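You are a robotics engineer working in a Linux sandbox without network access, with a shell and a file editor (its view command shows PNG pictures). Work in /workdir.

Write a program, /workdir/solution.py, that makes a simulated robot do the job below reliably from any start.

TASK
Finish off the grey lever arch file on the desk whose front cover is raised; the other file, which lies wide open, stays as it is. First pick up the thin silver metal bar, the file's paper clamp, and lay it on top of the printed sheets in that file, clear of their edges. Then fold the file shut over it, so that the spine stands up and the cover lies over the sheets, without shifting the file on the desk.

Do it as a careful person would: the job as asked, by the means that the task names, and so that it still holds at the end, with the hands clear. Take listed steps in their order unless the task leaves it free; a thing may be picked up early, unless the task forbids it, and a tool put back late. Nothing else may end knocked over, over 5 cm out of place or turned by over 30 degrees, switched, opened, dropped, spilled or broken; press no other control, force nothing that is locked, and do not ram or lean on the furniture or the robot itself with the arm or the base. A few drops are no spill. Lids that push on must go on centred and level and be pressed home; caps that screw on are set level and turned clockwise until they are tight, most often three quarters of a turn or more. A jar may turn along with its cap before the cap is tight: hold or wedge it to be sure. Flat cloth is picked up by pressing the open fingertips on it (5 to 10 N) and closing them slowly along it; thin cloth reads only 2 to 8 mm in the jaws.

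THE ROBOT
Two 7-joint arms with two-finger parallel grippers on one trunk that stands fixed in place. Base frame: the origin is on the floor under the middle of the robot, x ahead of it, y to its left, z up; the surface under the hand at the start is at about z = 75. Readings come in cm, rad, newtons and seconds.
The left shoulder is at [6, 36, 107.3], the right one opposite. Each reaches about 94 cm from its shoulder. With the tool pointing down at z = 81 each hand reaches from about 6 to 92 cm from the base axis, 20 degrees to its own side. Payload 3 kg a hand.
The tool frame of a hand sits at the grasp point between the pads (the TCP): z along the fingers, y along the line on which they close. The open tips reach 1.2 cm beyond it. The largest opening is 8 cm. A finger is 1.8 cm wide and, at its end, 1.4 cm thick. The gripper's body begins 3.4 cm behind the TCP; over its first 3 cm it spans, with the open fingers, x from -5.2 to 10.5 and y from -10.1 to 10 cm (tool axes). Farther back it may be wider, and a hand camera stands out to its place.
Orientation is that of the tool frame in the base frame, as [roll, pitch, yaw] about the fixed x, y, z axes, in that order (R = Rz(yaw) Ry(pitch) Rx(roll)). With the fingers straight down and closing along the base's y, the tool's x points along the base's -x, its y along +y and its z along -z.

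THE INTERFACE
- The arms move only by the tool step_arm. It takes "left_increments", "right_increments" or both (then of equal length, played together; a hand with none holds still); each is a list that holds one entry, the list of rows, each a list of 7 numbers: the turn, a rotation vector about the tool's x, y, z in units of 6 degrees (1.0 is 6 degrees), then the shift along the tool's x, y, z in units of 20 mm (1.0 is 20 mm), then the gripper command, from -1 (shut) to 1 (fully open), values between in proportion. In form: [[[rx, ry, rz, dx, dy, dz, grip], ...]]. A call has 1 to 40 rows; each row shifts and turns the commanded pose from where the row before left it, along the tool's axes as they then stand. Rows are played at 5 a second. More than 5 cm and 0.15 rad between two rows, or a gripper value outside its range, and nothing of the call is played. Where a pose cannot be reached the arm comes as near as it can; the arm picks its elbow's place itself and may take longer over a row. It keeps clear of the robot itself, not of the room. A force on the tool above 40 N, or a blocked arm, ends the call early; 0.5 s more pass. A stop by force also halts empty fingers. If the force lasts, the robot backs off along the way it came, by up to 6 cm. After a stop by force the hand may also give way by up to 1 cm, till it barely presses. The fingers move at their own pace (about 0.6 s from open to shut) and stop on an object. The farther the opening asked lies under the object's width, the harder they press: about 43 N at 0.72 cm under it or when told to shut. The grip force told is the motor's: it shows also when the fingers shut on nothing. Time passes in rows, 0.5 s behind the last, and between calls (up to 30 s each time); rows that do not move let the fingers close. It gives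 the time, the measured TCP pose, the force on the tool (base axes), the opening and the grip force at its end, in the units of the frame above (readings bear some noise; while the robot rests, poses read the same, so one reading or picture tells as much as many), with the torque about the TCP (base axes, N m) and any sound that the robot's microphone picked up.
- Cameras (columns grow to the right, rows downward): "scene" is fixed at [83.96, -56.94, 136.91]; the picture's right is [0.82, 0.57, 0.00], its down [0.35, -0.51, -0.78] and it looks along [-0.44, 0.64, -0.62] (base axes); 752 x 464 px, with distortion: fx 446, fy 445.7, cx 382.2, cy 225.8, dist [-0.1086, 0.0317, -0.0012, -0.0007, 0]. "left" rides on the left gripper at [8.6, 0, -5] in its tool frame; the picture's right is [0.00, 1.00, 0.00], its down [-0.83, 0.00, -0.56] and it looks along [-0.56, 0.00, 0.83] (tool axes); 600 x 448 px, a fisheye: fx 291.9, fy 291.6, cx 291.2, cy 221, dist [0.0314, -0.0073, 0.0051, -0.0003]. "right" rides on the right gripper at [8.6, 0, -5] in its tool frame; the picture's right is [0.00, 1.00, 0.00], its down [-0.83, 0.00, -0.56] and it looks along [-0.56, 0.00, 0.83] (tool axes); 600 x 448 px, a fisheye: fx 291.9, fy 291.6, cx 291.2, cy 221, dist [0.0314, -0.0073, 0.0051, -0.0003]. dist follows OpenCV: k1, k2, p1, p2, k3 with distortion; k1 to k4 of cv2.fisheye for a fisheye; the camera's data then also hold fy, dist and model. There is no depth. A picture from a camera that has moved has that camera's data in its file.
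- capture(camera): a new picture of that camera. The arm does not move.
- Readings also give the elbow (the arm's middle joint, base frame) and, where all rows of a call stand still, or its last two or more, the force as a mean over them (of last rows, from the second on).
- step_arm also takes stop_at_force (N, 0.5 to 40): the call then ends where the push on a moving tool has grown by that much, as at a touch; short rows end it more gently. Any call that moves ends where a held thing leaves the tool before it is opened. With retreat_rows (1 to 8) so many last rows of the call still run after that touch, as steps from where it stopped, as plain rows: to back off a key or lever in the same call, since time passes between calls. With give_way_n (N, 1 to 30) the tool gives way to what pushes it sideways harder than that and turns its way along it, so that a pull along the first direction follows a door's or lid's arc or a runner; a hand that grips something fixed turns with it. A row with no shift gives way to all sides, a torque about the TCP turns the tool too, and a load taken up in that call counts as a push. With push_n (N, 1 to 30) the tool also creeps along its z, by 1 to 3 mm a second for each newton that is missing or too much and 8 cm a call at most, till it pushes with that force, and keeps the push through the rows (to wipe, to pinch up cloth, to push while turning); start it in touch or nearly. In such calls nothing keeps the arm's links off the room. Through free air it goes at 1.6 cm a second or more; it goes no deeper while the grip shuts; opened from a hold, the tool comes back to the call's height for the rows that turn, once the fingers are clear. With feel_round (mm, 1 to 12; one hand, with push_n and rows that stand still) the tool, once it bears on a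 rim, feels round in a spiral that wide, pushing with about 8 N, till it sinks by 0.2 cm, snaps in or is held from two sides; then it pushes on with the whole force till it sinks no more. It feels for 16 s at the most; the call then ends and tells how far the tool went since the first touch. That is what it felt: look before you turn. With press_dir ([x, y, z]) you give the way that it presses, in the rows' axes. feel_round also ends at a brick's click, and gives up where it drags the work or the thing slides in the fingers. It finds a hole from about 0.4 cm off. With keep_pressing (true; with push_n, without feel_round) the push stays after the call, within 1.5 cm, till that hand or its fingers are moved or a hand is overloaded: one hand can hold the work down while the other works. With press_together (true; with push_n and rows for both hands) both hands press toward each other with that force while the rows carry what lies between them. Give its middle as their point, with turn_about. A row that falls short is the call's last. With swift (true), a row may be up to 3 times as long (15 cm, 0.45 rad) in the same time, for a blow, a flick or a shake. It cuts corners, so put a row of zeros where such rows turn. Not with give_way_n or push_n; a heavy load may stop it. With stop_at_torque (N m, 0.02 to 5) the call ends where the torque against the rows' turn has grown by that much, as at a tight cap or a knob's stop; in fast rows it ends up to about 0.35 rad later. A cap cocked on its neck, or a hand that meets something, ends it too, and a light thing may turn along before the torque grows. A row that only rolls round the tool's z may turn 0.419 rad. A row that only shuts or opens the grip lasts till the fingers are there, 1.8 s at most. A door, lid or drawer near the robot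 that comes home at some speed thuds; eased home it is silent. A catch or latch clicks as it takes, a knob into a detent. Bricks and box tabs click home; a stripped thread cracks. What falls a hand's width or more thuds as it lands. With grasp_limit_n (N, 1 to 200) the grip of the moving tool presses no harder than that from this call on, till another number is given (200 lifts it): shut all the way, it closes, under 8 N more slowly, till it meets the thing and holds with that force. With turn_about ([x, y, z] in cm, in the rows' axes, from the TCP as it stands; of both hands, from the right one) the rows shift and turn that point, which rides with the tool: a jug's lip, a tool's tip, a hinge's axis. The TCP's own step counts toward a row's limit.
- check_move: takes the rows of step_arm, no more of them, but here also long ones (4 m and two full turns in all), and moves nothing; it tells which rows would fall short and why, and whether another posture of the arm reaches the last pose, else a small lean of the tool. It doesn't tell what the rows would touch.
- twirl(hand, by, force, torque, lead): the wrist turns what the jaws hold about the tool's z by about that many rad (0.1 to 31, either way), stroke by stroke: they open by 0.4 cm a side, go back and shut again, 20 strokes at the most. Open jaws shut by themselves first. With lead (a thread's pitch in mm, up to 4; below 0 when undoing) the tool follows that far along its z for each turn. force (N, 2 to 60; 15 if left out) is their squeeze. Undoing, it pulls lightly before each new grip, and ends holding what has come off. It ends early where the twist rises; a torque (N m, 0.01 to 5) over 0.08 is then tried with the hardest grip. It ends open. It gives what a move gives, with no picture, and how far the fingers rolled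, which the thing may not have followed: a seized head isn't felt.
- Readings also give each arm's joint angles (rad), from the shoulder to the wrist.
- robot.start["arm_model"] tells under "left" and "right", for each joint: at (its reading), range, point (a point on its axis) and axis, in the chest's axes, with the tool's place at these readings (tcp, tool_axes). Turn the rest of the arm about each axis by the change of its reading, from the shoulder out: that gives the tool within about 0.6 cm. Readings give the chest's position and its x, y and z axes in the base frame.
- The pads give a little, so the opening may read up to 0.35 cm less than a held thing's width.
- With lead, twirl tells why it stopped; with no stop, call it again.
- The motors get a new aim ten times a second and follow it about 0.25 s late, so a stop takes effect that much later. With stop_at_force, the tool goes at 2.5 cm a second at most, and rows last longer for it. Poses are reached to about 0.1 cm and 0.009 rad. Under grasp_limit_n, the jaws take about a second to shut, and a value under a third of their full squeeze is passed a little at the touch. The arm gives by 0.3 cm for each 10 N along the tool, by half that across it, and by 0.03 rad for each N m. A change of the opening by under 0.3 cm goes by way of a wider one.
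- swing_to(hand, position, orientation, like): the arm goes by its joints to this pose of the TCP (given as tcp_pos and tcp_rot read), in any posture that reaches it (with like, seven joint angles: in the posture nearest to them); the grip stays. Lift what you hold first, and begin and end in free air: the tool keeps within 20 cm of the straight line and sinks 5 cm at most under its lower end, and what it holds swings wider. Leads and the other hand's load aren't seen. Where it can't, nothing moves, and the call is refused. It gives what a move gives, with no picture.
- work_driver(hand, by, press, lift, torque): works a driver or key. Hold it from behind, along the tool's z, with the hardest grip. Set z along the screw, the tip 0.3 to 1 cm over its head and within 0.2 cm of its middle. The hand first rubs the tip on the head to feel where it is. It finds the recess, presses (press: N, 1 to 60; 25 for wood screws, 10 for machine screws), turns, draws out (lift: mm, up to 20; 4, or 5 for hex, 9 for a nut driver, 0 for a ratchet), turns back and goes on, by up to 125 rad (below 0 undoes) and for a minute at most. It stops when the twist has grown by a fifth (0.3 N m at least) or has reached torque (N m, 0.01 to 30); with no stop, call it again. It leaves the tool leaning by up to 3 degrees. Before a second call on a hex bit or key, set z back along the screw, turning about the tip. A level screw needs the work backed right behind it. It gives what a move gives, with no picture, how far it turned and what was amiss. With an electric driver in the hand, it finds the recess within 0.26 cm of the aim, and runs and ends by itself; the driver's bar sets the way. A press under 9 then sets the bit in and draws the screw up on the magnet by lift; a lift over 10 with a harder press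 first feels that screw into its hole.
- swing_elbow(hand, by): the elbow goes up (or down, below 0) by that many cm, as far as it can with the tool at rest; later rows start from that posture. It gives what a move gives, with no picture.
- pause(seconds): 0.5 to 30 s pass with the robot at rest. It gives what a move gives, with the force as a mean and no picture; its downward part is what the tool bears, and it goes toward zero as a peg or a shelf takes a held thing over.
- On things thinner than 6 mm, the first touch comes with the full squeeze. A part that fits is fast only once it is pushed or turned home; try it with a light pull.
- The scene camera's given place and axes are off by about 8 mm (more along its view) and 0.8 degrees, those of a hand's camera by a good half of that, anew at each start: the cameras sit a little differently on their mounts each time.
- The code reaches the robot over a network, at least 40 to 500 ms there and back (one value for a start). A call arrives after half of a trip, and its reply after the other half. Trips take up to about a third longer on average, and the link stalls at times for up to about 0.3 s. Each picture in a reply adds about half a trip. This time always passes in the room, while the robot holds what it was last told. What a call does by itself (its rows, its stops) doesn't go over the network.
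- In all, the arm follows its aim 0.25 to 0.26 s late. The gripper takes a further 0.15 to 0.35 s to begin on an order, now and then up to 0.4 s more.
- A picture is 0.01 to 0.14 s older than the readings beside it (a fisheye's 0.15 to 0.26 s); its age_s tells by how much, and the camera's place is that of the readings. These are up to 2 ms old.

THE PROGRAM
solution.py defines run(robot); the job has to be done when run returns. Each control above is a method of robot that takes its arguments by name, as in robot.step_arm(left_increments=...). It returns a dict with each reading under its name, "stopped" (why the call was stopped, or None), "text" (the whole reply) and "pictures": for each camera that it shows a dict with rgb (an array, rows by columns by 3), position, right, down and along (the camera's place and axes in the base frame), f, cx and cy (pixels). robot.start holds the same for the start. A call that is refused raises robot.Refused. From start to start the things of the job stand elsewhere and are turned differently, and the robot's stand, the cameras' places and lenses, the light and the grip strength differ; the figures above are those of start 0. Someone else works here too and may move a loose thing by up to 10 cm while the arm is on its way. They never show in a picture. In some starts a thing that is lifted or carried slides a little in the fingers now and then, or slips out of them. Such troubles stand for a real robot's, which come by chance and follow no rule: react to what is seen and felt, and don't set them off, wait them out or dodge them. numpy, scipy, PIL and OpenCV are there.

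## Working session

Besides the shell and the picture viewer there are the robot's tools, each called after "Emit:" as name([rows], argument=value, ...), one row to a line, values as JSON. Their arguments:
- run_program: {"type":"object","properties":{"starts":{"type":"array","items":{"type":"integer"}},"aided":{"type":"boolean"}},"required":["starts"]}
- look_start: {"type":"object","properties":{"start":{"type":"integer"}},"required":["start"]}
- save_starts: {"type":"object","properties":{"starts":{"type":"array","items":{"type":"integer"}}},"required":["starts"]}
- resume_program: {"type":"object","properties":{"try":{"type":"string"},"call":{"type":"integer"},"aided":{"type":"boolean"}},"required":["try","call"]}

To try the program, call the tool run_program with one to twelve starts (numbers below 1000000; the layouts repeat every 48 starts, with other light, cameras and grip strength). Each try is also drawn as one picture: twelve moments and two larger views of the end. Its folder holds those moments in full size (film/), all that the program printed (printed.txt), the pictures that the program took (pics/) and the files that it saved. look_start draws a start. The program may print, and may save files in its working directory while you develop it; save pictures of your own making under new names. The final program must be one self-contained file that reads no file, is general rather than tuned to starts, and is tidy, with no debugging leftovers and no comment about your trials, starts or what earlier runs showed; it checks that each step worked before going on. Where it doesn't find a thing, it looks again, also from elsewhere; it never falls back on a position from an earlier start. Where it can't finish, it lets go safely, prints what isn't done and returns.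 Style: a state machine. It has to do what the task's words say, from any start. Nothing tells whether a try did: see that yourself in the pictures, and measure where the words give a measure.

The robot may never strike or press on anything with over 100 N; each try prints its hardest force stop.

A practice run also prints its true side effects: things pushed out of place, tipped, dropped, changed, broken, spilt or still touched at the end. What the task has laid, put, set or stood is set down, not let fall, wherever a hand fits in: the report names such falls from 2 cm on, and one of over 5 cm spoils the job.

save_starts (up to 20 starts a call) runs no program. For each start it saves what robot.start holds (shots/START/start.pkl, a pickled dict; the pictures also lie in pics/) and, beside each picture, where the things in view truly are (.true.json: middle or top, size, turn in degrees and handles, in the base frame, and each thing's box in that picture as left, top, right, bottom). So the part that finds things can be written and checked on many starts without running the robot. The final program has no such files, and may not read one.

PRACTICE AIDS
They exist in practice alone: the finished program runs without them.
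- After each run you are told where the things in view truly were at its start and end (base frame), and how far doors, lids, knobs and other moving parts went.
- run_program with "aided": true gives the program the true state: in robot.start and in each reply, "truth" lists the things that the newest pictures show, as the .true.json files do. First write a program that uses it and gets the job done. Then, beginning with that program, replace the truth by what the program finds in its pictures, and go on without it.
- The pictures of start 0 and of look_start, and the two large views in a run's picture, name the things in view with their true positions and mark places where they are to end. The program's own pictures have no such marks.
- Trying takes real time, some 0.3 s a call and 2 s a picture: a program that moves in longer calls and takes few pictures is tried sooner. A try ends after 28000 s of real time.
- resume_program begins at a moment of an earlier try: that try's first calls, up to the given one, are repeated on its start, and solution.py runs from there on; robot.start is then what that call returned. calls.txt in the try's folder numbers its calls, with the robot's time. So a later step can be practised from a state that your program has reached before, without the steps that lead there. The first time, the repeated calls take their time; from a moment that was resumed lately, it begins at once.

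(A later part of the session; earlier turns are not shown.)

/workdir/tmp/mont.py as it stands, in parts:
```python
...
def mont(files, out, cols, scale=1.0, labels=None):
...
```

Emit:
run_program(starts=[36,37,38,39,40,41,42,43,44,45,46,47])

```text
start 36: the program ran to its end; ended at 169 s after 66 calls; force stops 0; side effects: none; picture: runs/022_start36/film.png
truly, at the start (base frame, cm): paper compressor bar middle [58.7, -24.6, 75.2], turned 167.0 degrees; voucher file posts top [52.0, 6.2, 75.3], turned -90.0 degrees; voucher file spine middle [52.4, 24.6, 75.1], turned to 0.0 degrees (shut 90.0, open 0.0); voucher file cover middle [52.0, 23.7, 88.7], turned to 108.0 degrees (shut 101.0, open 0.0); voucher file arches middle [52.0, 18.6, 78.7], turned to -0.0 degrees (shut 0.0, open 25.0); voucher file lever middle [48.9, 17.1, 76.8], turned to -0.0 degrees (shut 0.0, open 68.0); compressor bar near jaw middle [58.9, -23.6, 75.6], slid to 0.06 (shut 0.0, open -0.2); compressor bar far jaw middle [58.5, -25.6, 75.6], slid to 0.06 (shut 0.0, open -0.2); cash voucher middle [52.5, 7.1, 75.4], its own corners [[37.9, 16.8, 75.3], [37.6, -4.2, 75.3], [67.3, -4.7, 75.3], [67.6, 16.3, 75.3]], 100% lying open; cash voucher middle [52.2, 7.3, 75.3], its own corners [[37.5, 17.1, 75.3], [37.2, -3.9, 75.3], [66.9, -4.4, 75.3], [67.2, 16.6, 75.3]], 100% lying open; cash voucher middle [51.9, 7.2, 75.3], its own corners [[37.0, 16.7, 75.3], [37.1, -4.3, 75.3], [66.8, -4.2, 75.3], [66.7, 16.8, 75.3]], 100% lying open; voucher file middle [52.0, 7.0, 77.6], turned -90.0 degrees
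truly, at the end (base frame, cm): voucher file posts top [52.1, 6.4, 75.3], turned -90.0 degrees; voucher file spine middle [52.5, 21.2, 78.7], turned to 92.0 degrees (shut 90.0, open 0.0); voucher file cover middle [52.1, 7.2, 78.8], turned to 101.5 degrees (shut 101.0, open 0.0); voucher file arches middle [52.1, 18.8, 78.7], turned to -0.0 degrees (shut 0.0, open 25.0); cash voucher middle [52.5, 7.3, 75.4], its own corners [[37.9, 17.0, 75.3], [37.5, -4.0, 75.3], [67.2, -4.5, 75.3], [67.6, 16.5, 75.3]], 100% lying open; voucher file middle [52.1, 7.2, 77.6], turned -90.0 degrees
truly, parts that move: voucher file spine turns from 90 (shut) to 0 (open) degrees: 0 at the start, 0 to 92 on the way, 92 at the end; voucher file cover turns from 101 (shut) to 0 (open) degrees: 108 at the start, 100.6 to 108 on the way, 101.5 at the end; voucher file arches turns from 0 (shut) to 25 (open) degrees: -0 at the start, -0 to -0 on the way, -0 at the end; voucher file lever turns from 0 (shut) to 68 (open) degrees: -0 at the start, -0 to -0 on the way, -0 at the end; compressor bar near jaw slides from 0 (shut) to -2 (open) mm: 0.6 at the start, 0.6 to 0.6 on the way, 0.6 at the end; compressor bar far jaw slides from 0 (shut) to -2 (open) mm: 0.6 at the start, 0.6 to 0.6 on the way, 0.6 at the end
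Done.

start 37: the program ran to its end; ended at 216 s after 86 calls; force stops 0; side effects: none; picture: runs/022_start37/film.png
truly, at the start (base frame, cm): paper compressor bar middle [82.7, -27.1, 75.2], turned -78.0 degrees; voucher file posts top [52.0, -3.8, 75.3], turned -90.0 degrees; voucher file spine middle [52.4, 14.6, 75.1], turned to 0.0 degrees (shut 90.0, open 0.0); voucher file cover middle [52.0, 13.7, 88.7], turned to 108.0 degrees (shut 101.0, open 0.0); voucher file arches middle [52.0, 8.6, 78.7], turned to -0.0 degrees (shut 0.0, open 25.0); voucher file lever middle [48.9, 7.1, 76.8], turned to -0.0 degrees (shut 0.0, open 68.0); cash voucher middle [52.5, -2.9, 75.4], its own corners [[37.9, 6.8, 75.3], [37.6, -14.2, 75.3], [67.3, -14.7, 75.3], [67.6, 6.3, 75.3]], 100% lying open; cash voucher middle [51.9, -2.8, 75.3], its own corners [[37.0, 6.7, 75.3], [37.1, -14.3, 75.3], [66.8, -14.2, 75.3], [66.7, 6.8, 75.3]], 100% lying open; cash voucher middle [52.2, -2.7, 75.3], its own corners [[37.5, 7.1, 75.3], [37.2, -13.9, 75.3], [66.9, -14.4, 75.3], [67.2, 6.6, 75.3]], 100% lying open; voucher file middle [52.0, -3.0, 77.6], turned -90.0 degrees; compressor bar near jaw middle [81.7, -27.3, 75.6], slid to 0.06 (shut 0.0, open -0.2); compressor bar far jaw middle [83.7, -26.9, 75.6], slid to 0.06 (shut 0.0, open -0.2)
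truly, at the end (base frame, cm): voucher file posts top [51.9, -3.6, 75.3], turned -90.0 degrees; voucher file spine middle [52.3, 11.3, 78.7], turned to 91.0 degrees (shut 90.0, open 0.0); voucher file cover middle [51.9, -2.7, 78.8], turned to 102.5 degrees (shut 101.0, open 0.0); voucher file arches middle [51.9, 8.8, 78.7], turned to -0.0 degrees (shut 0.0, open 25.0); cash voucher middle [52.5, -2.8, 75.4], its own corners [[37.8, 6.9, 75.3], [37.6, -14.1, 75.3], [67.2, -14.5, 75.3], [67.5, 6.5, 75.3]], 100% lying open; voucher file middle [51.9, -2.8, 77.6], turned -90.0 degrees
truly, parts that move: voucher file spine turns from 90 (shut) to 0 (open) degrees: 0 at the start, 0 to 91 on the way, 91 at the end; voucher file cover turns from 101 (shut) to 0 (open) degrees: 108 at the start, 101.7 to 108 on the way, 102.5 at the end; voucher file arches turns from 0 (shut) to 25 (open) degrees: -0 at the start, -0 to -0 on the way, -0 at the end; voucher file lever turns from 0 (shut) to 68 (open) degrees: -0 at the start, -0 to -0 on the way, -0 at the end; compressor bar near jaw slides from 0 (shut) to -2 (open) mm: 0.6 at the start, 0.6 to 0.6 on the way, 0.6 at the end; compressor bar far jaw slides from 0 (shut) to -2 (open) mm: 0.6 at the start, 0.6 to 0.6 on the way, 0.6 at the end; bill file lever turns from 0 (shut) to 68 (open) degrees: -0 at the start, -0 to -0 on the way, -0 at the end; bill file arches turns from 0 (shut) to 25 (open) degrees: -0 at the start, -0 to -0 on the way, -0 at the end
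Done.

start 38: the program ran to its end; ended at 161 s after 60 calls; force stops 0; side effects: none; picture: runs/022_start38/film.png
truly, at the start (base frame, cm): paper compressor bar middle [53.4, -16.6, 75.2], turned 105.0 degrees; voucher file posts top [52.0, 1.2, 75.3], turned -90.0 degrees; voucher file spine middle [52.4, 19.6, 75.1], turned to 0.0 degrees (shut 90.0, open 0.0); voucher file cover middle [52.0, 18.7, 88.7], turned to 108.0 degrees (shut 101.0, open 0.0); compressor bar far jaw middle [52.4, -16.9, 75.6], slid to 0.06 (shut 0.0, open -0.2); compressor bar near jaw middle [54.4, -16.3, 75.6], slid to 0.06 (shut 0.0, open -0.2); voucher file arches middle [52.0, 13.6, 78.7], turned to -0.0 degrees (shut 0.0, open 25.0); cash voucher middle [52.5, 2.0, 75.4], its own corners [[37.9, 11.7, 75.3], [37.6, -9.2, 75.3], [67.3, -9.7, 75.3], [67.6, 11.3, 75.3]], 100% lying open; cash voucher middle [51.9, 2.2, 75.3], its own corners [[37.0, 11.7, 75.3], [37.1, -9.3, 75.3], [66.8, -9.2, 75.3], [66.7, 11.8, 75.3]], 100% lying open; cash voucher middle [52.2, 2.3, 75.3], its own corners [[37.5, 12.0, 75.3], [37.2, -9.0, 75.3], [66.9, -9.4, 75.3], [67.2, 11.6, 75.3]], 100% lying open; voucher file middle [52.0, 1.9, 77.6], turned -90.0 degrees; voucher file lever middle [48.9, 12.1, 76.8], turned to -0.0 degrees (shut 0.0, open 68.0)
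truly, at the end (base frame, cm): voucher file posts top [52.0, 1.5, 75.3], turned -90.0 degrees; voucher file spine middle [52.5, 16.3, 78.7], turned to 91.0 degrees (shut 90.0, open 0.0); voucher file cover middle [52.0, 2.3, 78.8], turned to 102.5 degrees (shut 101.0, open 0.0); voucher file arches middle [52.1, 13.9, 78.7], turned to -0.0 degrees (shut 0.0, open 25.0); voucher file middle [52.0, 2.2, 77.6], turned -90.0 degrees
truly, parts that move: voucher file spine turns from 90 (shut) to 0 (open) degrees: 0 at the start, 0 to 91 on the way, 91 at the end; voucher file cover turns from 101 (shut) to 0 (open) degrees: 108 at the start, 100.7 to 108 on the way, 102.5 at the end; compressor bar far jaw slides from 0 (shut) to -2 (open) mm: 0.6 at the start, 0.6 to 0.6 on the way, 0.6 at the end; compressor bar near jaw slides from 0 (shut) to -2 (open) mm: 0.6 at the start, 0.6 to 0.6 on the way, 0.6 at the end; voucher file arches turns from 0 (shut) to 25 (open) degrees: -0 at the start, -0 to -0 on the way, -0 at the end; voucher file lever turns from 0 (shut) to 68 (open) degrees: -0 at the start, -0 to -0 on the way, -0 at the end
Done.

start 39: the program ran to its end; ended at 174 s after 65 calls; force stops 0; side effects: none; picture: runs/022_start39/film.png
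truly, at the start (base frame, cm): paper compressor bar middle [74.8, -27.0, 75.2], turned 21.0 degrees; voucher file posts top [62.0, 1.2, 75.3], turned -90.0 degrees; voucher file spine middle [62.4, 19.6, 75.1], turned to 0.0 degrees (shut 90.0, open 0.0); voucher file cover middle [62.0, 18.7, 88.7], turned to 108.0 degrees (shut 101.0, open 0.0); voucher file arches middle [62.0, 13.6, 78.7], turned to -0.0 degrees (shut 0.0, open 25.0); cash voucher middle [62.5, 2.1, 75.4], its own corners [[47.9, 11.8, 75.3], [47.6, -9.2, 75.3], [77.3, -9.7, 75.3], [77.6, 11.3, 75.3]], 100% lying open; compressor bar far jaw middle [74.4, -26.0, 75.6], slid to 0.06 (shut 0.0, open -0.2); cash voucher middle [62.2, 2.3, 75.3], its own corners [[47.5, 12.1, 75.3], [47.2, -8.9, 75.3], [76.9, -9.4, 75.3], [77.2, 11.6, 75.3]], 100% lying open; cash voucher middle [61.9, 2.2, 75.3], its own corners [[47.0, 11.7, 75.3], [47.1, -9.3, 75.3], [76.8, -9.2, 75.3], [76.7, 11.8, 75.3]], 100% lying open; voucher file lever middle [58.9, 12.1, 76.8], turned to -0.0 degrees (shut 0.0, open 68.0); voucher file middle [62.0, 2.0, 77.6], turned -90.0 degrees; compressor bar near jaw middle [75.2, -28.0, 75.6], slid to 0.06 (shut 0.0, open -0.2)
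truly, at the end (base frame, cm): voucher file posts top [62.2, 1.1, 75.3], turned -91.0 degrees; voucher file spine middle [62.7, 15.9, 78.7], turned to 91.0 degrees (shut 90.0, open 0.0); voucher file cover middle [62.2, 2.0, 78.8], turned to 102.5 degrees (shut 101.0, open 0.0); voucher file arches middle [62.3, 13.5, 78.7], turned to -0.0 degrees (shut 0.0, open 25.0); cash voucher middle [62.6, 2.0, 75.4], its own corners [[48.1, 11.8, 75.3], [47.6, -9.1, 75.3], [77.3, -9.8, 75.3], [77.8, 11.1, 75.3]], 100% lying open; voucher file middle [62.2, 1.8, 77.6], turned -91.0 degrees
truly, parts that move: voucher file spine turns from 90 (shut) to 0 (open) degrees: 0 at the start, 0 to 91 on the way, 91 at the end; voucher file cover turns from 101 (shut) to 0 (open) degrees: 108 at the start, 101.6 to 108 on the way, 102.5 at the end; voucher file arches turns from 0 (shut) to 25 (open) degrees: -0 at the start, -0 to -0 on the way, -0 at the end; compressor bar far jaw slides from 0 (shut) to -2 (open) mm: 0.6 at the start, 0.6 to 0.6 on the way, 0.6 at the end; voucher file lever turns from 0 (shut) to 68 (open) degrees: -0 at the start, -0 to -0 on the way, -0 at the end; compressor bar near jaw slides from 0 (shut) to -2 (open) mm: 0.6 at the start, 0.6 to 0.6 on the way, 0.6 at the end; top desk pedestal drawer slides from 0 (shut) to 455 (open) mm: 0 at the start, 0 to 0 on the way, 0 at the end
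Done.

start 40: the program ran to its end; ended at 186 s after 59 calls; force stops 0; side effects: none; picture: runs/022_start40/film.png
truly, at the start (base frame, cm): paper compressor bar middle [48.0, -22.5, 75.2], turned 7.0 degrees; voucher file posts top [52.0, 6.2, 75.3], turned -90.0 degrees; voucher file spine middle [52.4, 24.6, 75.1], turned to 0.0 degrees (shut 90.0, open 0.0); voucher file cover middle [52.0, 23.7, 88.7], turned to 108.0 degrees (shut 101.0, open 0.0); cash voucher middle [52.5, 7.1, 75.4], its own corners [[37.9, 16.8, 75.3], [37.6, -4.2, 75.3], [67.3, -4.7, 75.3], [67.6, 16.3, 75.3]], 100% lying open; cash voucher middle [52.2, 7.3, 75.3], its own corners [[37.5, 17.1, 75.3], [37.2, -3.9, 75.3], [66.9, -4.4, 75.3], [67.2, 16.6, 75.3]], 100% lying open; cash voucher middle [51.9, 7.2, 75.3], its own corners [[37.0, 16.7, 75.3], [37.1, -4.3, 75.3], [66.8, -4.2, 75.3], [66.7, 16.8, 75.3]], 100% lying open; voucher file middle [52.0, 7.0, 77.6], turned -90.0 degrees; voucher file arches middle [52.0, 18.6, 78.7], turned to -0.0 degrees (shut 0.0, open 25.0); voucher file lever middle [48.9, 17.1, 76.8], turned to -0.0 degrees (shut 0.0, open 68.0); compressor bar far jaw middle [47.9, -21.4, 75.6], slid to 0.06 (shut 0.0, open -0.2); compressor bar near jaw middle [48.1, -23.6, 75.6], slid to 0.06 (shut 0.0, open -0.2)
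truly, at the end (base frame, cm): voucher file posts top [52.0, 6.6, 75.3], turned -90.0 degrees; voucher file spine middle [52.4, 21.4, 78.7], turned to 92.1 degrees (shut 90.0, open 0.0); voucher file cover middle [52.0, 7.4, 78.8], turned to 101.4 degrees (shut 101.0, open 0.0); voucher file arches middle [52.0, 19.0, 78.7], turned to -0.0 degrees (shut 0.0, open 25.0); voucher file middle [52.0, 7.4, 77.6], turned -90.0 degrees
truly, parts that move: voucher file spine turns from 90 (shut) to 0 (open) degrees: 0 at the start, 0 to 92.2 on the way, 92.1 at the end; voucher file cover turns from 101 (shut) to 0 (open) degrees: 108 at the start, 100.3 to 108 on the way, 101.4 at the end; voucher file arches turns from 0 (shut) to 25 (open) degrees: -0 at the start, -0 to -0 on the way, -0 at the end; voucher file lever turns from 0 (shut) to 68 (open) degrees: -0 at the start, -0 to -0 on the way, -0 at the end; compressor bar far jaw slides from 0 (shut) to -2 (open) mm: 0.6 at the start, 0.6 to 0.6 on the way, 0.6 at the end; compressor bar near jaw slides from 0 (shut) to -2 (open) mm: 0.6 at the start, 0.6 to 0.6 on the way, 0.6 at the end
Done.

start 41: the program ran to its end; ended at 169 s after 62 calls; force stops 0; side effects: none; picture: runs/022_start41/film.png
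truly, at the start (base frame, cm): paper compressor bar middle [54.5, -30.8, 75.2], turned -67.0 degrees; voucher file posts top [57.0, -3.8, 75.3], turned -90.0 degrees; voucher file spine middle [57.4, 14.6, 75.1], turned to 0.0 degrees (shut 90.0, open 0.0); voucher file cover middle [57.0, 13.7, 88.7], turned to 108.0 degrees (shut 101.0, open 0.0); compressor bar near jaw middle [53.5, -31.2, 75.6], slid to 0.06 (shut 0.0, open -0.2); compressor bar far jaw middle [55.5, -30.4, 75.6], slid to 0.06 (shut 0.0, open -0.2); voucher file arches middle [57.0, 8.6, 78.7], turned to -0.0 degrees (shut 0.0, open 25.0); voucher file lever middle [53.9, 7.1, 76.8], turned to -0.0 degrees (shut 0.0, open 68.0); cash voucher middle [57.5, -2.9, 75.4], its own corners [[42.9, 6.8, 75.3], [42.6, -14.2, 75.3], [72.3, -14.7, 75.3], [72.6, 6.3, 75.3]], 100% lying open; cash voucher middle [56.9, -2.8, 75.3], its own corners [[42.0, 6.7, 75.3], [42.1, -14.3, 75.3], [71.8, -14.2, 75.3], [71.7, 6.8, 75.3]], 100% lying open; cash voucher middle [57.2, -2.7, 75.3], its own corners [[42.5, 7.1, 75.3], [42.2, -13.9, 75.3], [71.9, -14.4, 75.3], [72.2, 6.6, 75.3]], 100% lying open; voucher file middle [57.0, -3.0, 77.6], turned -90.0 degrees
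truly, at the end (base frame, cm): voucher file posts top [57.1, -3.8, 75.3], turned -90.0 degrees; voucher file spine middle [57.5, 11.0, 78.7], turned to 91.0 degrees (shut 90.0, open 0.0); voucher file cover middle [57.1, -2.9, 78.8], turned to 102.5 degrees (shut 101.0, open 0.0); voucher file arches middle [57.1, 8.6, 78.7], turned to -0.0 degrees (shut 0.0, open 25.0); voucher file middle [57.1, -3.0, 77.6], turned -90.0 degrees
truly, parts that move: voucher file spine turns from 90 (shut) to 0 (open) degrees: 0 at the start, 0 to 91 on the way, 91 at the end; voucher file cover turns from 101 (shut) to 0 (open) degrees: 108 at the start, 101.6 to 108 on the way, 102.5 at the end; compressor bar near jaw slides from 0 (shut) to -2 (open) mm: 0.6 at the start, 0.6 to 0.6 on the way, 0.6 at the end; compressor bar far jaw slides from 0 (shut) to -2 (open) mm: 0.6 at the start, 0.6 to 0.6 on the way, 0.6 at the end; voucher file arches turns from 0 (shut) to 25 (open) degrees: -0 at the start, -0 to -0 on the way, -0 at the end; voucher file lever turns from 0 (shut) to 68 (open) degrees: -0 at the start, -0 to -0 on the way, -0 at the end
Done.

start 42: the program ran to its end; ended at 175 s after 63 calls; force stops 0; side effects: none; picture: runs/022_start42/film.png
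truly, at the start (base frame, cm): paper compressor bar middle [86.0, -20.5, 75.2], turned 86.0 degrees; voucher file posts top [47.0, 1.2, 75.3], turned -90.0 degrees; voucher file spine middle [47.4, 19.6, 75.1], turned to 0.0 degrees (shut 90.0, open 0.0); voucher file cover middle [47.0, 18.7, 88.7], turned to 108.0 degrees (shut 101.0, open 0.0); voucher file upper eyelet spring middle [47.2, 21.9, 78.9], slid to -0.0 (shut 0.0, open 0.2); voucher file lower eyelet spring middle [46.8, 21.9, 78.9], slid to 0.0 (shut 0.0, open 0.2); voucher file arches middle [47.0, 13.6, 78.7], turned to -0.0 degrees (shut 0.0, open 25.0); compressor bar far jaw middle [84.9, -20.4, 75.6], slid to 0.06 (shut 0.0, open -0.2); compressor bar near jaw middle [87.1, -20.6, 75.6], slid to 0.06 (shut 0.0, open -0.2); voucher file lever middle [43.9, 12.1, 76.8], turned to -0.0 degrees (shut 0.0, open 68.0); cash voucher middle [47.5, 2.0, 75.4], its own corners [[32.9, 11.7, 75.3], [32.6, -9.2, 75.3], [62.3, -9.7, 75.3], [62.6, 11.3, 75.3]], 100% lying open; cash voucher middle [47.2, 2.3, 75.3], its own corners [[32.5, 12.0, 75.3], [32.2, -9.0, 75.3], [61.9, -9.4, 75.3], [62.2, 11.6, 75.3]], 100% lying open; cash voucher middle [46.9, 2.2, 75.3], its own corners [[32.0, 11.7, 75.3], [32.1, -9.3, 75.3], [61.8, -9.2, 75.3], [61.7, 11.8, 75.3]], 100% lying open; voucher file middle [47.0, 1.9, 77.6], turned -90.0 degrees; lower front tray link middle [92.7, 32.9, 82.5], turned to 0.0 degrees (shut 0.0, open 39.0)
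truly, at the end (base frame, cm): voucher file posts top [47.0, 1.5, 75.3], turned -90.0 degrees; voucher file spine middle [47.4, 16.3, 78.7], turned to 91.3 degrees (shut 90.0, open 0.0); voucher file cover middle [47.0, 2.4, 78.8], turned to 102.3 degrees (shut 101.0, open 0.0); voucher file lower eyelet spring middle [46.9, 12.4, 81.2], slid to 0.0 (shut 0.0, open 0.2); voucher file upper eyelet spring middle [47.2, 12.4, 81.2], slid to -0.0 (shut 0.0, open 0.2); voucher file arches middle [47.1, 13.9, 78.7], turned to -0.0 degrees (shut 0.0, open 25.0); cash voucher middle [47.5, 2.3, 75.4], its own corners [[32.9, 12.0, 75.3], [32.5, -9.0, 75.3], [62.2, -9.5, 75.3], [62.6, 11.5, 75.3]], 100% lying open; voucher file middle [47.0, 2.3, 77.6], turned -90.0 degrees
truly, parts that move: voucher file spine turns from 90 (shut) to 0 (open) degrees: 0 at the start, 0 to 91.3 on the way, 91.3 at the end; voucher file cover turns from 101 (shut) to 0 (open) degrees: 108 at the start, 100.8 to 108 on the way, 102.3 at the end; voucher file upper eyelet spring slides from 0 (shut) to 2 (open) mm: -0 at the start, -0 to 0.7 on the way, -0 at the end; voucher file lower eyelet spring slides from 0 (shut) to 2 (open) mm: 0 at the start, 0 to 0.7 on the way, 0 at the end; voucher file arches turns from 0 (shut) to 25 (open) degrees: -0 at the start, -0 to -0 on the way, -0 at the end; compressor bar far jaw slides from 0 (shut) to -2 (open) mm: 0.6 at the start, 0.6 to 0.6 on the way, 0.6 at the end; compressor bar near jaw slides from 0 (shut) to -2 (open) mm: 0.6 at the start, 0.6 to 0.6 on the way, 0.6 at the end; voucher file lever turns from 0 (shut) to 68 (open) degrees: -0 at the start, -0 to -0 on the way, -0 at the end
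Done.

start 43: the program ran to its end; ended at 165 s after 60 calls; force stops 0; side effects: none; picture: runs/022_start43/film.png
truly, at the start (base frame, cm): paper compressor bar middle [68.2, -30.2, 75.2], turned 144.0 degrees; voucher file posts top [57.0, 1.2, 75.3], turned -90.0 degrees; voucher file spine middle [57.4, 19.6, 75.1], turned to 0.0 degrees (shut 90.0, open 0.0); voucher file cover middle [57.0, 18.7, 88.7], turned to 108.0 degrees (shut 101.0, open 0.0); voucher file arches middle [57.0, 13.6, 78.7], turned to -0.0 degrees (shut 0.0, open 25.0); voucher file lever middle [53.9, 12.1, 76.8], turned to -0.0 degrees (shut 0.0, open 68.0); compressor bar near jaw middle [68.8, -29.3, 75.6], slid to 0.06 (shut 0.0, open -0.2); cash voucher middle [57.5, 2.1, 75.4], its own corners [[42.9, 11.8, 75.3], [42.6, -9.2, 75.3], [72.3, -9.7, 75.3], [72.6, 11.3, 75.3]], 100% lying open; cash voucher middle [57.2, 2.3, 75.3], its own corners [[42.5, 12.1, 75.3], [42.2, -8.9, 75.3], [71.9, -9.4, 75.3], [72.2, 11.6, 75.3]], 100% lying open; cash voucher middle [56.9, 2.2, 75.3], its own corners [[42.0, 11.7, 75.3], [42.1, -9.3, 75.3], [71.8, -9.2, 75.3], [71.7, 11.8, 75.3]], 100% lying open; compressor bar far jaw middle [67.6, -31.1, 75.6], slid to 0.06 (shut 0.0, open -0.2); voucher file middle [57.0, 2.0, 77.6], turned -90.0 degrees
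truly, at the end (base frame, cm): voucher file posts top [57.1, 1.5, 75.3], turned -91.0 degrees; voucher file spine middle [57.6, 16.4, 78.7], turned to 91.0 degrees (shut 90.0, open 0.0); voucher file cover middle [57.1, 2.4, 78.8], turned to 102.5 degrees (shut 101.0, open 0.0); voucher file arches middle [57.2, 13.9, 78.7], turned to -0.0 degrees (shut 0.0, open 25.0); cash voucher middle [57.5, 2.4, 75.4], its own corners [[43.0, 12.3, 75.3], [42.5, -8.7, 75.3], [72.1, -9.5, 75.3], [72.7, 11.5, 75.3]], 100% lying open; voucher file middle [57.1, 2.3, 77.6], turned -91.0 degrees
truly, parts that move: voucher file spine turns from 90 (shut) to 0 (open) degrees: 0 at the start, 0 to 91 on the way, 91 at the end; voucher file cover turns from 101 (shut) to 0 (open) degrees: 108 at the start, 100.8 to 108 on the way, 102.5 at the end; voucher file arches turns from 0 (shut) to 25 (open) degrees: -0 at the start, -0 to -0 on the way, -0 at the end; voucher file lever turns from 0 (shut) to 68 (open) degrees: -0 at the start, -0 to -0 on the way, -0 at the end; compressor bar near jaw slides from 0 (shut) to -2 (open) mm: 0.6 at the start, 0.6 to 0.6 on the way, 0.6 at the end; compressor bar far jaw slides from 0 (shut) to -2 (open) mm: 0.6 at the start, 0.6 to 0.6 on the way, 0.6 at the end
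Done.

start 44: the program ran to its end; ended at 166 s after 63 calls; force stops 0; side effects: none; picture: runs/022_start44/film.png
truly, at the start (base frame, cm): paper compressor bar middle [75.6, -5.8, 75.2], turned -44.0 degrees; voucher file posts top [52.0, 1.2, 75.3], turned -90.0 degrees; voucher file spine middle [52.4, 19.6, 75.1], turned to 0.0 degrees (shut 90.0, open 0.0); voucher file cover middle [52.0, 18.7, 88.7], turned to 108.0 degrees (shut 101.0, open 0.0); voucher file arches middle [52.0, 13.6, 78.7], turned to -0.0 degrees (shut 0.0, open 25.0); voucher file lever middle [48.9, 12.1, 76.8], turned to -0.0 degrees (shut 0.0, open 68.0); cash voucher middle [51.9, 2.2, 75.3], its own corners [[37.0, 11.7, 75.3], [37.1, -9.3, 75.3], [66.8, -9.2, 75.3], [66.7, 11.8, 75.3]], 100% lying open; cash voucher middle [52.2, 2.3, 75.3], its own corners [[37.5, 12.1, 75.3], [37.2, -8.9, 75.3], [66.9, -9.4, 75.3], [67.2, 11.6, 75.3]], 100% lying open; cash voucher middle [52.5, 2.1, 75.4], its own corners [[37.9, 11.8, 75.3], [37.6, -9.2, 75.3], [67.3, -9.7, 75.3], [67.6, 11.3, 75.3]], 100% lying open; voucher file middle [52.0, 2.0, 77.6], turned -90.0 degrees
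truly, at the end (base frame, cm): voucher file posts top [52.2, 1.2, 75.3], turned -90.0 degrees; voucher file spine middle [52.7, 15.9, 78.7], turned to 92.3 degrees (shut 90.0, open 0.0); voucher file cover middle [52.2, 1.9, 78.8], turned to 101.2 degrees (shut 101.0, open 0.0); voucher file arches middle [52.3, 13.6, 78.7], turned to -0.0 degrees (shut 0.0, open 25.0); voucher file middle [52.2, 1.9, 77.6], turned -90.0 degrees
truly, parts that move: voucher file spine turns from 90 (shut) to 0 (open) degrees: 0 at the start, 0 to 92.3 on the way, 92.3 at the end; voucher file cover turns from 101 (shut) to 0 (open) degrees: 108 at the start, 101.2 to 108 on the way, 101.2 at the end; voucher file arches turns from 0 (shut) to 25 (open) degrees: -0 at the start, -0 to -0 on the way, -0 at the end; voucher file lever turns from 0 (shut) to 68 (open) degrees: -0 at the start, -0 to -0 on the way, -0 at the end; compressor bar near jaw slides from 0 (shut) to -2 (open) mm: 0.6 at the start, 0.6 to 0.6 on the way, 0.6 at the end; compressor bar far jaw slides from 0 (shut) to -2 (open) mm: 0.6 at the start, 0.6 to 0.6 on the way, 0.6 at the end; bill file lever turns from 0 (shut) to 68 (open) degrees: -0 at the start, -0 to -0 on the way, -0 at the end; bill file spine turns from 90 (shut) to 0 (open) degrees: 0 at the start, 0 to 0 on the way, 0 at the end
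Done.

start 45: the program ran to its end; ended at 171 s after 68 calls; force stops 0; side effects: none; picture: runs/022_start45/film.png
truly, at the start (base frame, cm): paper compressor bar middle [57.4, -33.3, 75.2], turned -155.0 degrees; voucher file posts top [57.0, 1.2, 75.3], turned -90.0 degrees; voucher file spine middle [57.4, 19.6, 75.1], turned to 0.0 degrees (shut 90.0, open 0.0); voucher file cover middle [57.0, 18.7, 88.7], turned to 108.0 degrees (shut 101.0, open 0.0); voucher file arches middle [57.0, 13.6, 78.7], turned to -0.0 degrees (shut 0.0, open 25.0); voucher file lever middle [53.9, 12.1, 76.8], turned to -0.0 degrees (shut 0.0, open 68.0); voucher file middle [57.0, 1.9, 77.6], turned -90.0 degrees; cash voucher middle [57.2, 2.3, 75.3], its own corners [[42.5, 12.0, 75.3], [42.2, -9.0, 75.3], [71.9, -9.4, 75.3], [72.2, 11.6, 75.3]], 100% lying open; cash voucher middle [56.9, 2.2, 75.3], its own corners [[42.0, 11.7, 75.3], [42.1, -9.3, 75.3], [71.8, -9.2, 75.3], [71.7, 11.8, 75.3]], 100% lying open; cash voucher middle [57.5, 2.0, 75.4], its own corners [[42.9, 11.7, 75.3], [42.6, -9.3, 75.3], [72.3, -9.7, 75.3], [72.6, 11.3, 75.3]], 100% lying open; compressor bar near jaw middle [56.9, -32.4, 75.6], slid to 0.06 (shut 0.0, open -0.2); compressor bar far jaw middle [57.8, -34.3, 75.6], slid to 0.06 (shut 0.0, open -0.2)
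truly, at the end (base frame, cm): paper compressor bar middle [56.1, -0.8, 75.6], turned -91.0 degrees; voucher file posts top [57.1, 1.3, 75.3], turned -90.0 degrees; voucher file spine middle [57.4, 16.0, 78.7], turned to 92.7 degrees (shut 90.0, open 0.0); voucher file cover middle [57.1, 1.9, 78.8], turned to 100.8 degrees (shut 101.0, open 0.0); voucher file arches middle [57.1, 13.7, 78.7], turned to -0.0 degrees (shut 0.0, open 25.0); compressor bar far jaw middle [57.2, -0.8, 75.9], slid to 0.06 (shut 0.0, open -0.2); compressor bar near jaw middle [55.1, -0.7, 75.9], slid to 0.06 (shut 0.0, open -0.2); voucher file middle [57.1, 2.0, 77.6], turned -90.0 degrees
truly, parts that move: voucher file spine turns from 90 (shut) to 0 (open) degrees: 0 at the start, 0 to 92.7 on the way, 92.7 at the end; voucher file cover turns from 101 (shut) to 0 (open) degrees: 108 at the start, 100.8 to 108 on the way, 100.8 at the end; voucher file arches turns from 0 (shut) to 25 (open) degrees: -0 at the start, -0 to -0 on the way, -0 at the end; voucher file lever turns from 0 (shut) to 68 (open) degrees: -0 at the start, -0 to -0 on the way, -0 at the end; compressor bar near jaw slides from 0 (shut) to -2 (open) mm: 0.6 at the start, 0.6 to 0.6 on the way, 0.6 at the end; compressor bar far jaw slides from 0 (shut) to -2 (open) mm: 0.6 at the start, 0.6 to 0.6 on the way, 0.6 at the end
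Done.

start 46: the program ran to its end; ended at 167 s after 61 calls; force stops 0; side effects: none; picture: runs/022_start46/film.png
truly, at the start (base frame, cm): paper compressor bar middle [79.9, -9.3, 75.2], turned -170.0 degrees; voucher file posts top [57.0, -3.8, 75.3], turned -90.0 degrees; voucher file spine middle [57.4, 14.6, 75.1], turned to 0.0 degrees (shut 90.0, open 0.0); voucher file cover middle [57.0, 13.7, 88.7], turned to 108.0 degrees (shut 101.0, open 0.0); cash voucher middle [57.5, -2.9, 75.4], its own corners [[42.9, 6.8, 75.3], [42.6, -14.2, 75.3], [72.3, -14.7, 75.3], [72.6, 6.3, 75.3]], 100% lying open; cash voucher middle [57.2, -2.7, 75.3], its own corners [[42.5, 7.1, 75.3], [42.2, -13.9, 75.3], [71.9, -14.4, 75.3], [72.2, 6.6, 75.3]], 100% lying open; cash voucher middle [56.9, -2.8, 75.3], its own corners [[42.0, 6.7, 75.3], [42.1, -14.3, 75.3], [71.8, -14.2, 75.3], [71.7, 6.8, 75.3]], 100% lying open; voucher file middle [57.0, -3.0, 77.6], turned -90.0 degrees; voucher file arches middle [57.0, 8.6, 78.7], turned to -0.0 degrees (shut 0.0, open 25.0); compressor bar far jaw middle [80.1, -10.3, 75.6], slid to 0.06 (shut 0.0, open -0.2); compressor bar near jaw middle [79.7, -8.3, 75.6], slid to 0.06 (shut 0.0, open -0.2); voucher file lever middle [53.9, 7.1, 76.8], turned to -0.0 degrees (shut 0.0, open 68.0)
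truly, at the end (base frame, cm): voucher file posts top [57.0, -3.7, 75.3], turned -90.0 degrees; voucher file spine middle [57.5, 11.1, 78.7], turned to 91.0 degrees (shut 90.0, open 0.0); voucher file cover middle [57.0, -2.9, 78.8], turned to 102.5 degrees (shut 101.0, open 0.0); voucher file arches middle [57.1, 8.7, 78.7], turned to -0.0 degrees (shut 0.0, open 25.0); cash voucher middle [57.5, -2.9, 75.4], its own corners [[42.9, 6.9, 75.3], [42.5, -14.1, 75.3], [72.2, -14.6, 75.3], [72.6, 6.4, 75.3]], 100% lying open; voucher file middle [57.0, -3.0, 77.6], turned -90.0 degrees
truly, parts that move: voucher file spine turns from 90 (shut) to 0 (open) degrees: 0 at the start, 0 to 91 on the way, 91 at the end; voucher file cover turns from 101 (shut) to 0 (open) degrees: 108 at the start, 101.7 to 108 on the way, 102.5 at the end; voucher file arches turns from 0 (shut) to 25 (open) degrees: -0 at the start, -0 to -0 on the way, -0 at the end; compressor bar far jaw slides from 0 (shut) to -2 (open) mm: 0.6 at the start, 0.6 to 0.6 on the way, 0.6 at the end; compressor bar near jaw slides from 0 (shut) to -2 (open) mm: 0.6 at the start, 0.6 to 0.6 on the way, 0.6 at the end; voucher file lever turns from 0 (shut) to 68 (open) degrees: -0 at the start, -0 to -0 on the way, -0 at the end; bill file lever turns from 0 (shut) to 68 (open) degrees: -0 at the start, -0 to -0 on the way, -0 at the end; lower front tray link turns from 0 (shut) to 39 (open) degrees: 0 at the start, 0 to 0 on the way, 0 at the end
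Done.

start 47: the program ran to its end; ended at 202 s after 77 calls; force stops 0; side effects: none; picture: runs/022_start47/film.png
truly, at the start (base frame, cm): paper compressor bar middle [87.9, -7.2, 75.2], turned -173.0 degrees; voucher file posts top [62.0, 1.2, 75.3], turned -90.0 degrees; voucher file spine middle [62.4, 19.6, 75.1], turned to 0.0 degrees (shut 90.0, open 0.0); voucher file cover middle [62.0, 18.7, 88.7], turned to 108.0 degrees (shut 101.0, open 0.0); voucher file arches middle [62.0, 13.6, 78.7], turned to -0.0 degrees (shut 0.0, open 25.0); voucher file lever middle [58.9, 12.1, 76.8], turned to -0.0 degrees (shut 0.0, open 68.0); cash voucher middle [62.5, 2.0, 75.4], its own corners [[47.9, 11.7, 75.3], [47.6, -9.3, 75.3], [77.3, -9.7, 75.3], [77.6, 11.3, 75.3]], 100% lying open; cash voucher middle [61.9, 2.2, 75.3], its own corners [[47.0, 11.7, 75.3], [47.1, -9.3, 75.3], [76.8, -9.2, 75.3], [76.7, 11.8, 75.3]], 100% lying open; cash voucher middle [62.2, 2.3, 75.3], its own corners [[47.5, 12.0, 75.3], [47.2, -9.0, 75.3], [76.9, -9.4, 75.3], [77.2, 11.6, 75.3]], 100% lying open; voucher file middle [62.0, 1.9, 77.6], turned -90.0 degrees; compressor bar far jaw middle [88.0, -8.3, 75.6], slid to 0.06 (shut 0.0, open -0.2); compressor bar near jaw middle [87.8, -6.2, 75.6], slid to 0.06 (shut 0.0, open -0.2)
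truly, at the end (base frame, cm): voucher file posts top [62.2, 1.2, 75.3], turned -90.0 degrees; voucher file spine middle [62.6, 16.0, 78.7], turned to 92.3 degrees (shut 90.0, open 0.0); voucher file cover middle [62.2, 2.0, 78.8], turned to 101.2 degrees (shut 101.0, open 0.0); voucher file arches middle [62.2, 13.6, 78.7], turned to -0.0 degrees (shut 0.0, open 25.0); cash voucher middle [62.6, 2.1, 75.4], its own corners [[48.0, 11.9, 75.3], [47.6, -9.1, 75.3], [77.3, -9.7, 75.3], [77.7, 11.3, 75.3]], 100% lying open; voucher file middle [62.2, 2.0, 77.6], turned -90.0 degrees
truly, parts that move: voucher file spine turns from 90 (shut) to 0 (open) degrees: 0 at the start, 0 to 92.3 on the way, 92.3 at the end; voucher file cover turns from 101 (shut) to 0 (open) degrees: 108 at the start, 101.2 to 108 on the way, 101.2 at the end; voucher file arches turns from 0 (shut) to 25 (open) degrees: -0 at the start, -0 to -0 on the way, -0 at the end; voucher file lever turns from 0 (shut) to 68 (open) degrees: -0 at the start, -0 to -0 on the way, -0 at the end; compressor bar far jaw slides from 0 (shut) to -2 (open) mm: 0.6 at the start, 0.6 to 0.6 on the way, 0.6 at the end; compressor bar near jaw slides from 0 (shut) to -2 (open) mm: 0.6 at the start, 0.6 to 0.6 on the way, 0.6 at the end; bill file lever turns from 0 (shut) to 68 (open) degrees: -0 at the start, -0 to -0 on the way, -0 at the end; bill file spine turns from 90 (shut) to 0 (open) degrees: 0 at the start, 0 to 0 on the way, 0 at the end
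Done.
```

```bash
cd /workdir && md5sum solution.py runs/022_start36/solution.py && python - <<'EOF'
import sys,glob
sys.path.insert(0,'tmp'); from mont import mont
files=[];labels=[]
for s in range(36,48):
    p=sorted(glob.glob(f'runs/022_start{s}/pics/*right.png'))
    caps=[l.split()[0] for l in open(f'runs/022_start{s}/calls.txt') if 'capture' in l]
    print(s,len(p),'captures at calls',caps)
    files.append(p[-2]); labels.append(s)
mont(files,'tmp/final_bars.png',4,0.6,labels)
EOF
```

```text
c06cd8f29c584811107e9e8cedf41ff4  solution.py
c06cd8f29c584811107e9e8cedf41ff4  runs/022_start36/solution.py
36 9 captures at calls ['3', '5', '8', '11', '14', '17', '27', '35']
37 11 captures at calls ['3', '5', '8', '11', '20', '23', '33', '36', '46', '54']
38 7 captures at calls ['3', '5', '8', '11', '21', '29']
39 7 captures at calls ['3', '5', '8', '11', '21', '29']
40 7 captures at calls ['3', '5', '8', '11', '21', '29']
41 7 captures at calls ['3', '5', '8', '11', '21', '29']
42 8 captures at calls ['3', '5', '8', '11', '14', '24', '32']
43 7 captures at calls ['3', '5', '8', '11', '21', '29']
44 8 captures at calls ['3', '5', '8', '11', '14', '24', '32']
45 9 captures at calls ['3', '5', '8', '11', '14', '17', '27', '35']
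46 7 captures at calls ['3', '5', '8', '11', '21', '29']
47 11 captures at calls ['3', '5', '8', '10', '13', '22', '25', '28', '38', '46']
```

View /workdir/tmp/final_bars.png

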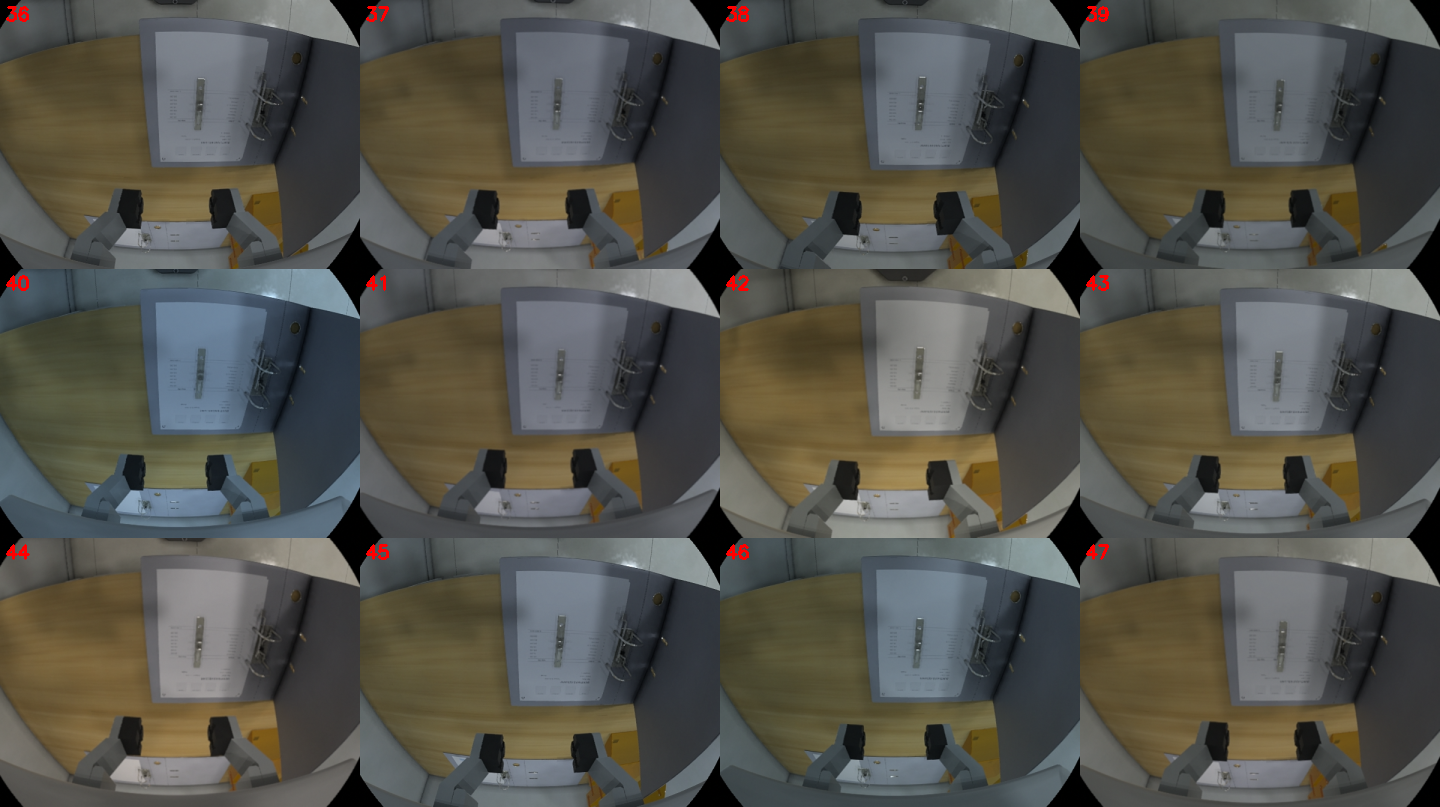

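```bash
cd /workdir && md5sum solution.py tmp/solution_final.py && ls runs | tail -15 && ls runs/022_start37 runs/022_start37/pics runs/022_start47/pics && cat runs/022_start37/calls.txt | cut -c1-160 && cat runs/022_start37/printed.txt && echo ---- && cat runs/022_start47/calls.txt | cut -c1-160 && cat runs/022_start47/printed.txt
```

```text
c06cd8f29c584811107e9e8cedf41ff4  solution.py
c06cd8f29c584811107e9e8cedf41ff4  tmp/solution_final.py
021_start1999
021_start2550
021_start70
022_start36
022_start37
022_start38
022_start39
022_start40
022_start41
022_start42
022_start43
022_start44
022_start45
022_start46
022_start47
runs/022_start37:
calls.txt
film
film.png
pics
printed.txt
solution.py

runs/022_start37/pics:
000_left.json
000_left.png
000_right.json
000_right.png
000_scene.json
000_scene.png
004_right.json
004_right.png
006_right.json
006_right.png
010_right.json
010_right.png
014_right.json
014_right.png
026_right.json
026_right.png
029_right.json
029_right.png
043_right.json
043_right.png
047_right.json
047_right.png
060_right.json
060_right.png
072_right.json
072_right.png

runs/022_start47/pics:
000_left.json
000_left.png
000_right.json
000_right.png
000_scene.json
000_scene.png
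004_right.json
004_right.png
006_right.json
006_right.png
010_right.json
010_right.png
013_right.json
013_right.png
017_right.json
017_right.png
029_right.json
029_right.png
033_right.json
033_right.png
036_right.json
036_right.png
049_right.json
049_right.png
061_right.json
061_right.png
1 4.0 s step_arm
2 5.8 s step_arm
3 6.0 s capture
4 8.8 s step_arm
5 9.0 s capture
6 10.9 s step_arm
7 13.3 s step_arm
8 13.4 s capture
9 13.7 s check_move
10 18.3 s step_arm
11 18.4 s capture
12 19.8 s step_arm
13 25.9 s step_arm
14 27.9 s step_arm
15 29.6 s step_arm
16 31.4 s step_arm
17 33.0 s step_arm
18 34.8 s step_arm
19 37.4 s step_arm
20 37.5 s capture
21 37.8 s check_move
22 41.0 s step_arm
23 41.1 s capture
24 42.5 s step_arm
25 48.6 s step_arm
26 50.4 s step_arm
27 52.0 s step_arm
28 55.3 s step_arm
29 57.1 s step_arm
30 58.7 s step_arm
31 60.7 s step_arm
32 63.2 s step_arm
33 63.3 s capture
34 63.5 s check_move
35 66.8 s step_arm
36 66.9 s capture
37 68.2 s step_arm
38 74.3 s step_arm
39 76.1 s step_arm
40 77.7 s step_arm
41 82.1 s step_arm
42 86.7 s step_arm
43 88.5 s step_arm
44 90.1 s step_arm
45 93.3 s step_arm
46 93.4 s capture
47 97.0 s step_arm
48 100.4 s step_arm
49 102.5 s step_arm
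50 108.9 s step_arm
51 110.9 s step_arm
52 113.2 s step_arm
53 116.4 s step_arm
54 116.5 s capture
55 122.8 s step_arm
56 124.6 s step_arm
57 130.1 s step_arm
58 134.3 s step_arm
59 138.7 s step_arm
60 143.1 s step_arm
61 147.6 s step_arm
62 152.0 s step_arm
63 156.4 s step_arm
64 160.9 s step_arm
65 166.1 s step_arm
66 171.6 s step_arm
67 173.4 s step_arm
68 177.0 s step_arm
69 178.2 s step_arm
70 179.4 s step_arm
71 180.7 s step_arm
72 181.9 s step_arm
73 183.1 s step_arm
74 184.5 s step_arm
75 185.7 s step_arm
76 187.0 s step_arm
77 189.4 s step_arm
78 192.0 s step_arm
79 193.9 s step_arm
80 196.5 s step_arm
81 199.5 s step_arm
82 208.2 s step_arm
83 210.5 s step_arm
84 212.5 s step_arm
85 214.6 s step_arm
86 216.2 s step_arm
Done.
----
1 3.2 s step_arm
2 5.5 s step_arm
3 5.7 s capture
4 9.4 s step_arm
5 9.6 s capture
6 11.5 s step_arm
7 14.4 s step_arm
8 14.6 s capture
9 17.9 s step_arm
10 18.0 s capture
11 18.4 s check_move
12 27.1 s step_arm
13 27.2 s capture
14 28.6 s step_arm
15 35.0 s step_arm
16 37.2 s step_arm
17 39.5 s step_arm
18 41.2 s step_arm
19 43.2 s step_arm
20 52.0 s step_arm
21 52.9 s step_arm
22 53.0 s capture
23 53.4 s check_move
24 57.6 s step_arm
25 57.8 s capture
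26 58.1 s check_move
27 59.8 s step_arm
28 60.0 s capture
29 61.5 s step_arm
30 67.6 s step_arm
31 69.5 s step_arm
32 71.2 s step_arm
33 76.1 s step_arm
34 80.9 s step_arm
35 82.9 s step_arm
36 84.6 s step_arm
37 87.7 s step_arm
38 87.8 s capture
39 91.5 s step_arm
40 95.0 s step_arm
41 97.2 s step_arm
42 103.7 s step_arm
43 106.0 s step_arm
44 108.3 s step_arm
45 111.5 s step_arm
46 111.7 s capture
47 118.0 s step_arm
48 119.8 s step_arm
49 125.4 s step_arm
50 129.7 s step_arm
51 134.2 s step_arm
52 138.7 s step_arm
53 143.2 s step_arm
54 148.5 s step_arm
55 153.8 s step_arm
56 155.6 s step_arm
57 156.9 s step_arm
58 160.8 s step_arm
59 162.1 s step_arm
60 163.3 s step_arm
61 164.8 s step_arm
62 166.1 s step_arm
63 167.3 s step_arm
64 168.6 s step_arm
65 169.9 s step_arm
66 171.4 s step_arm
67 172.6 s step_arm
68 174.9 s step_arm
69 177.6 s step_arm
70 179.5 s step_arm
71 182.2 s step_arm
72 185.2 s step_arm
73 193.9 s step_arm
74 196.0 s step_arm
75 198.1 s step_arm
76 200.2 s step_arm
77 201.8 s step_arm
Done.
```

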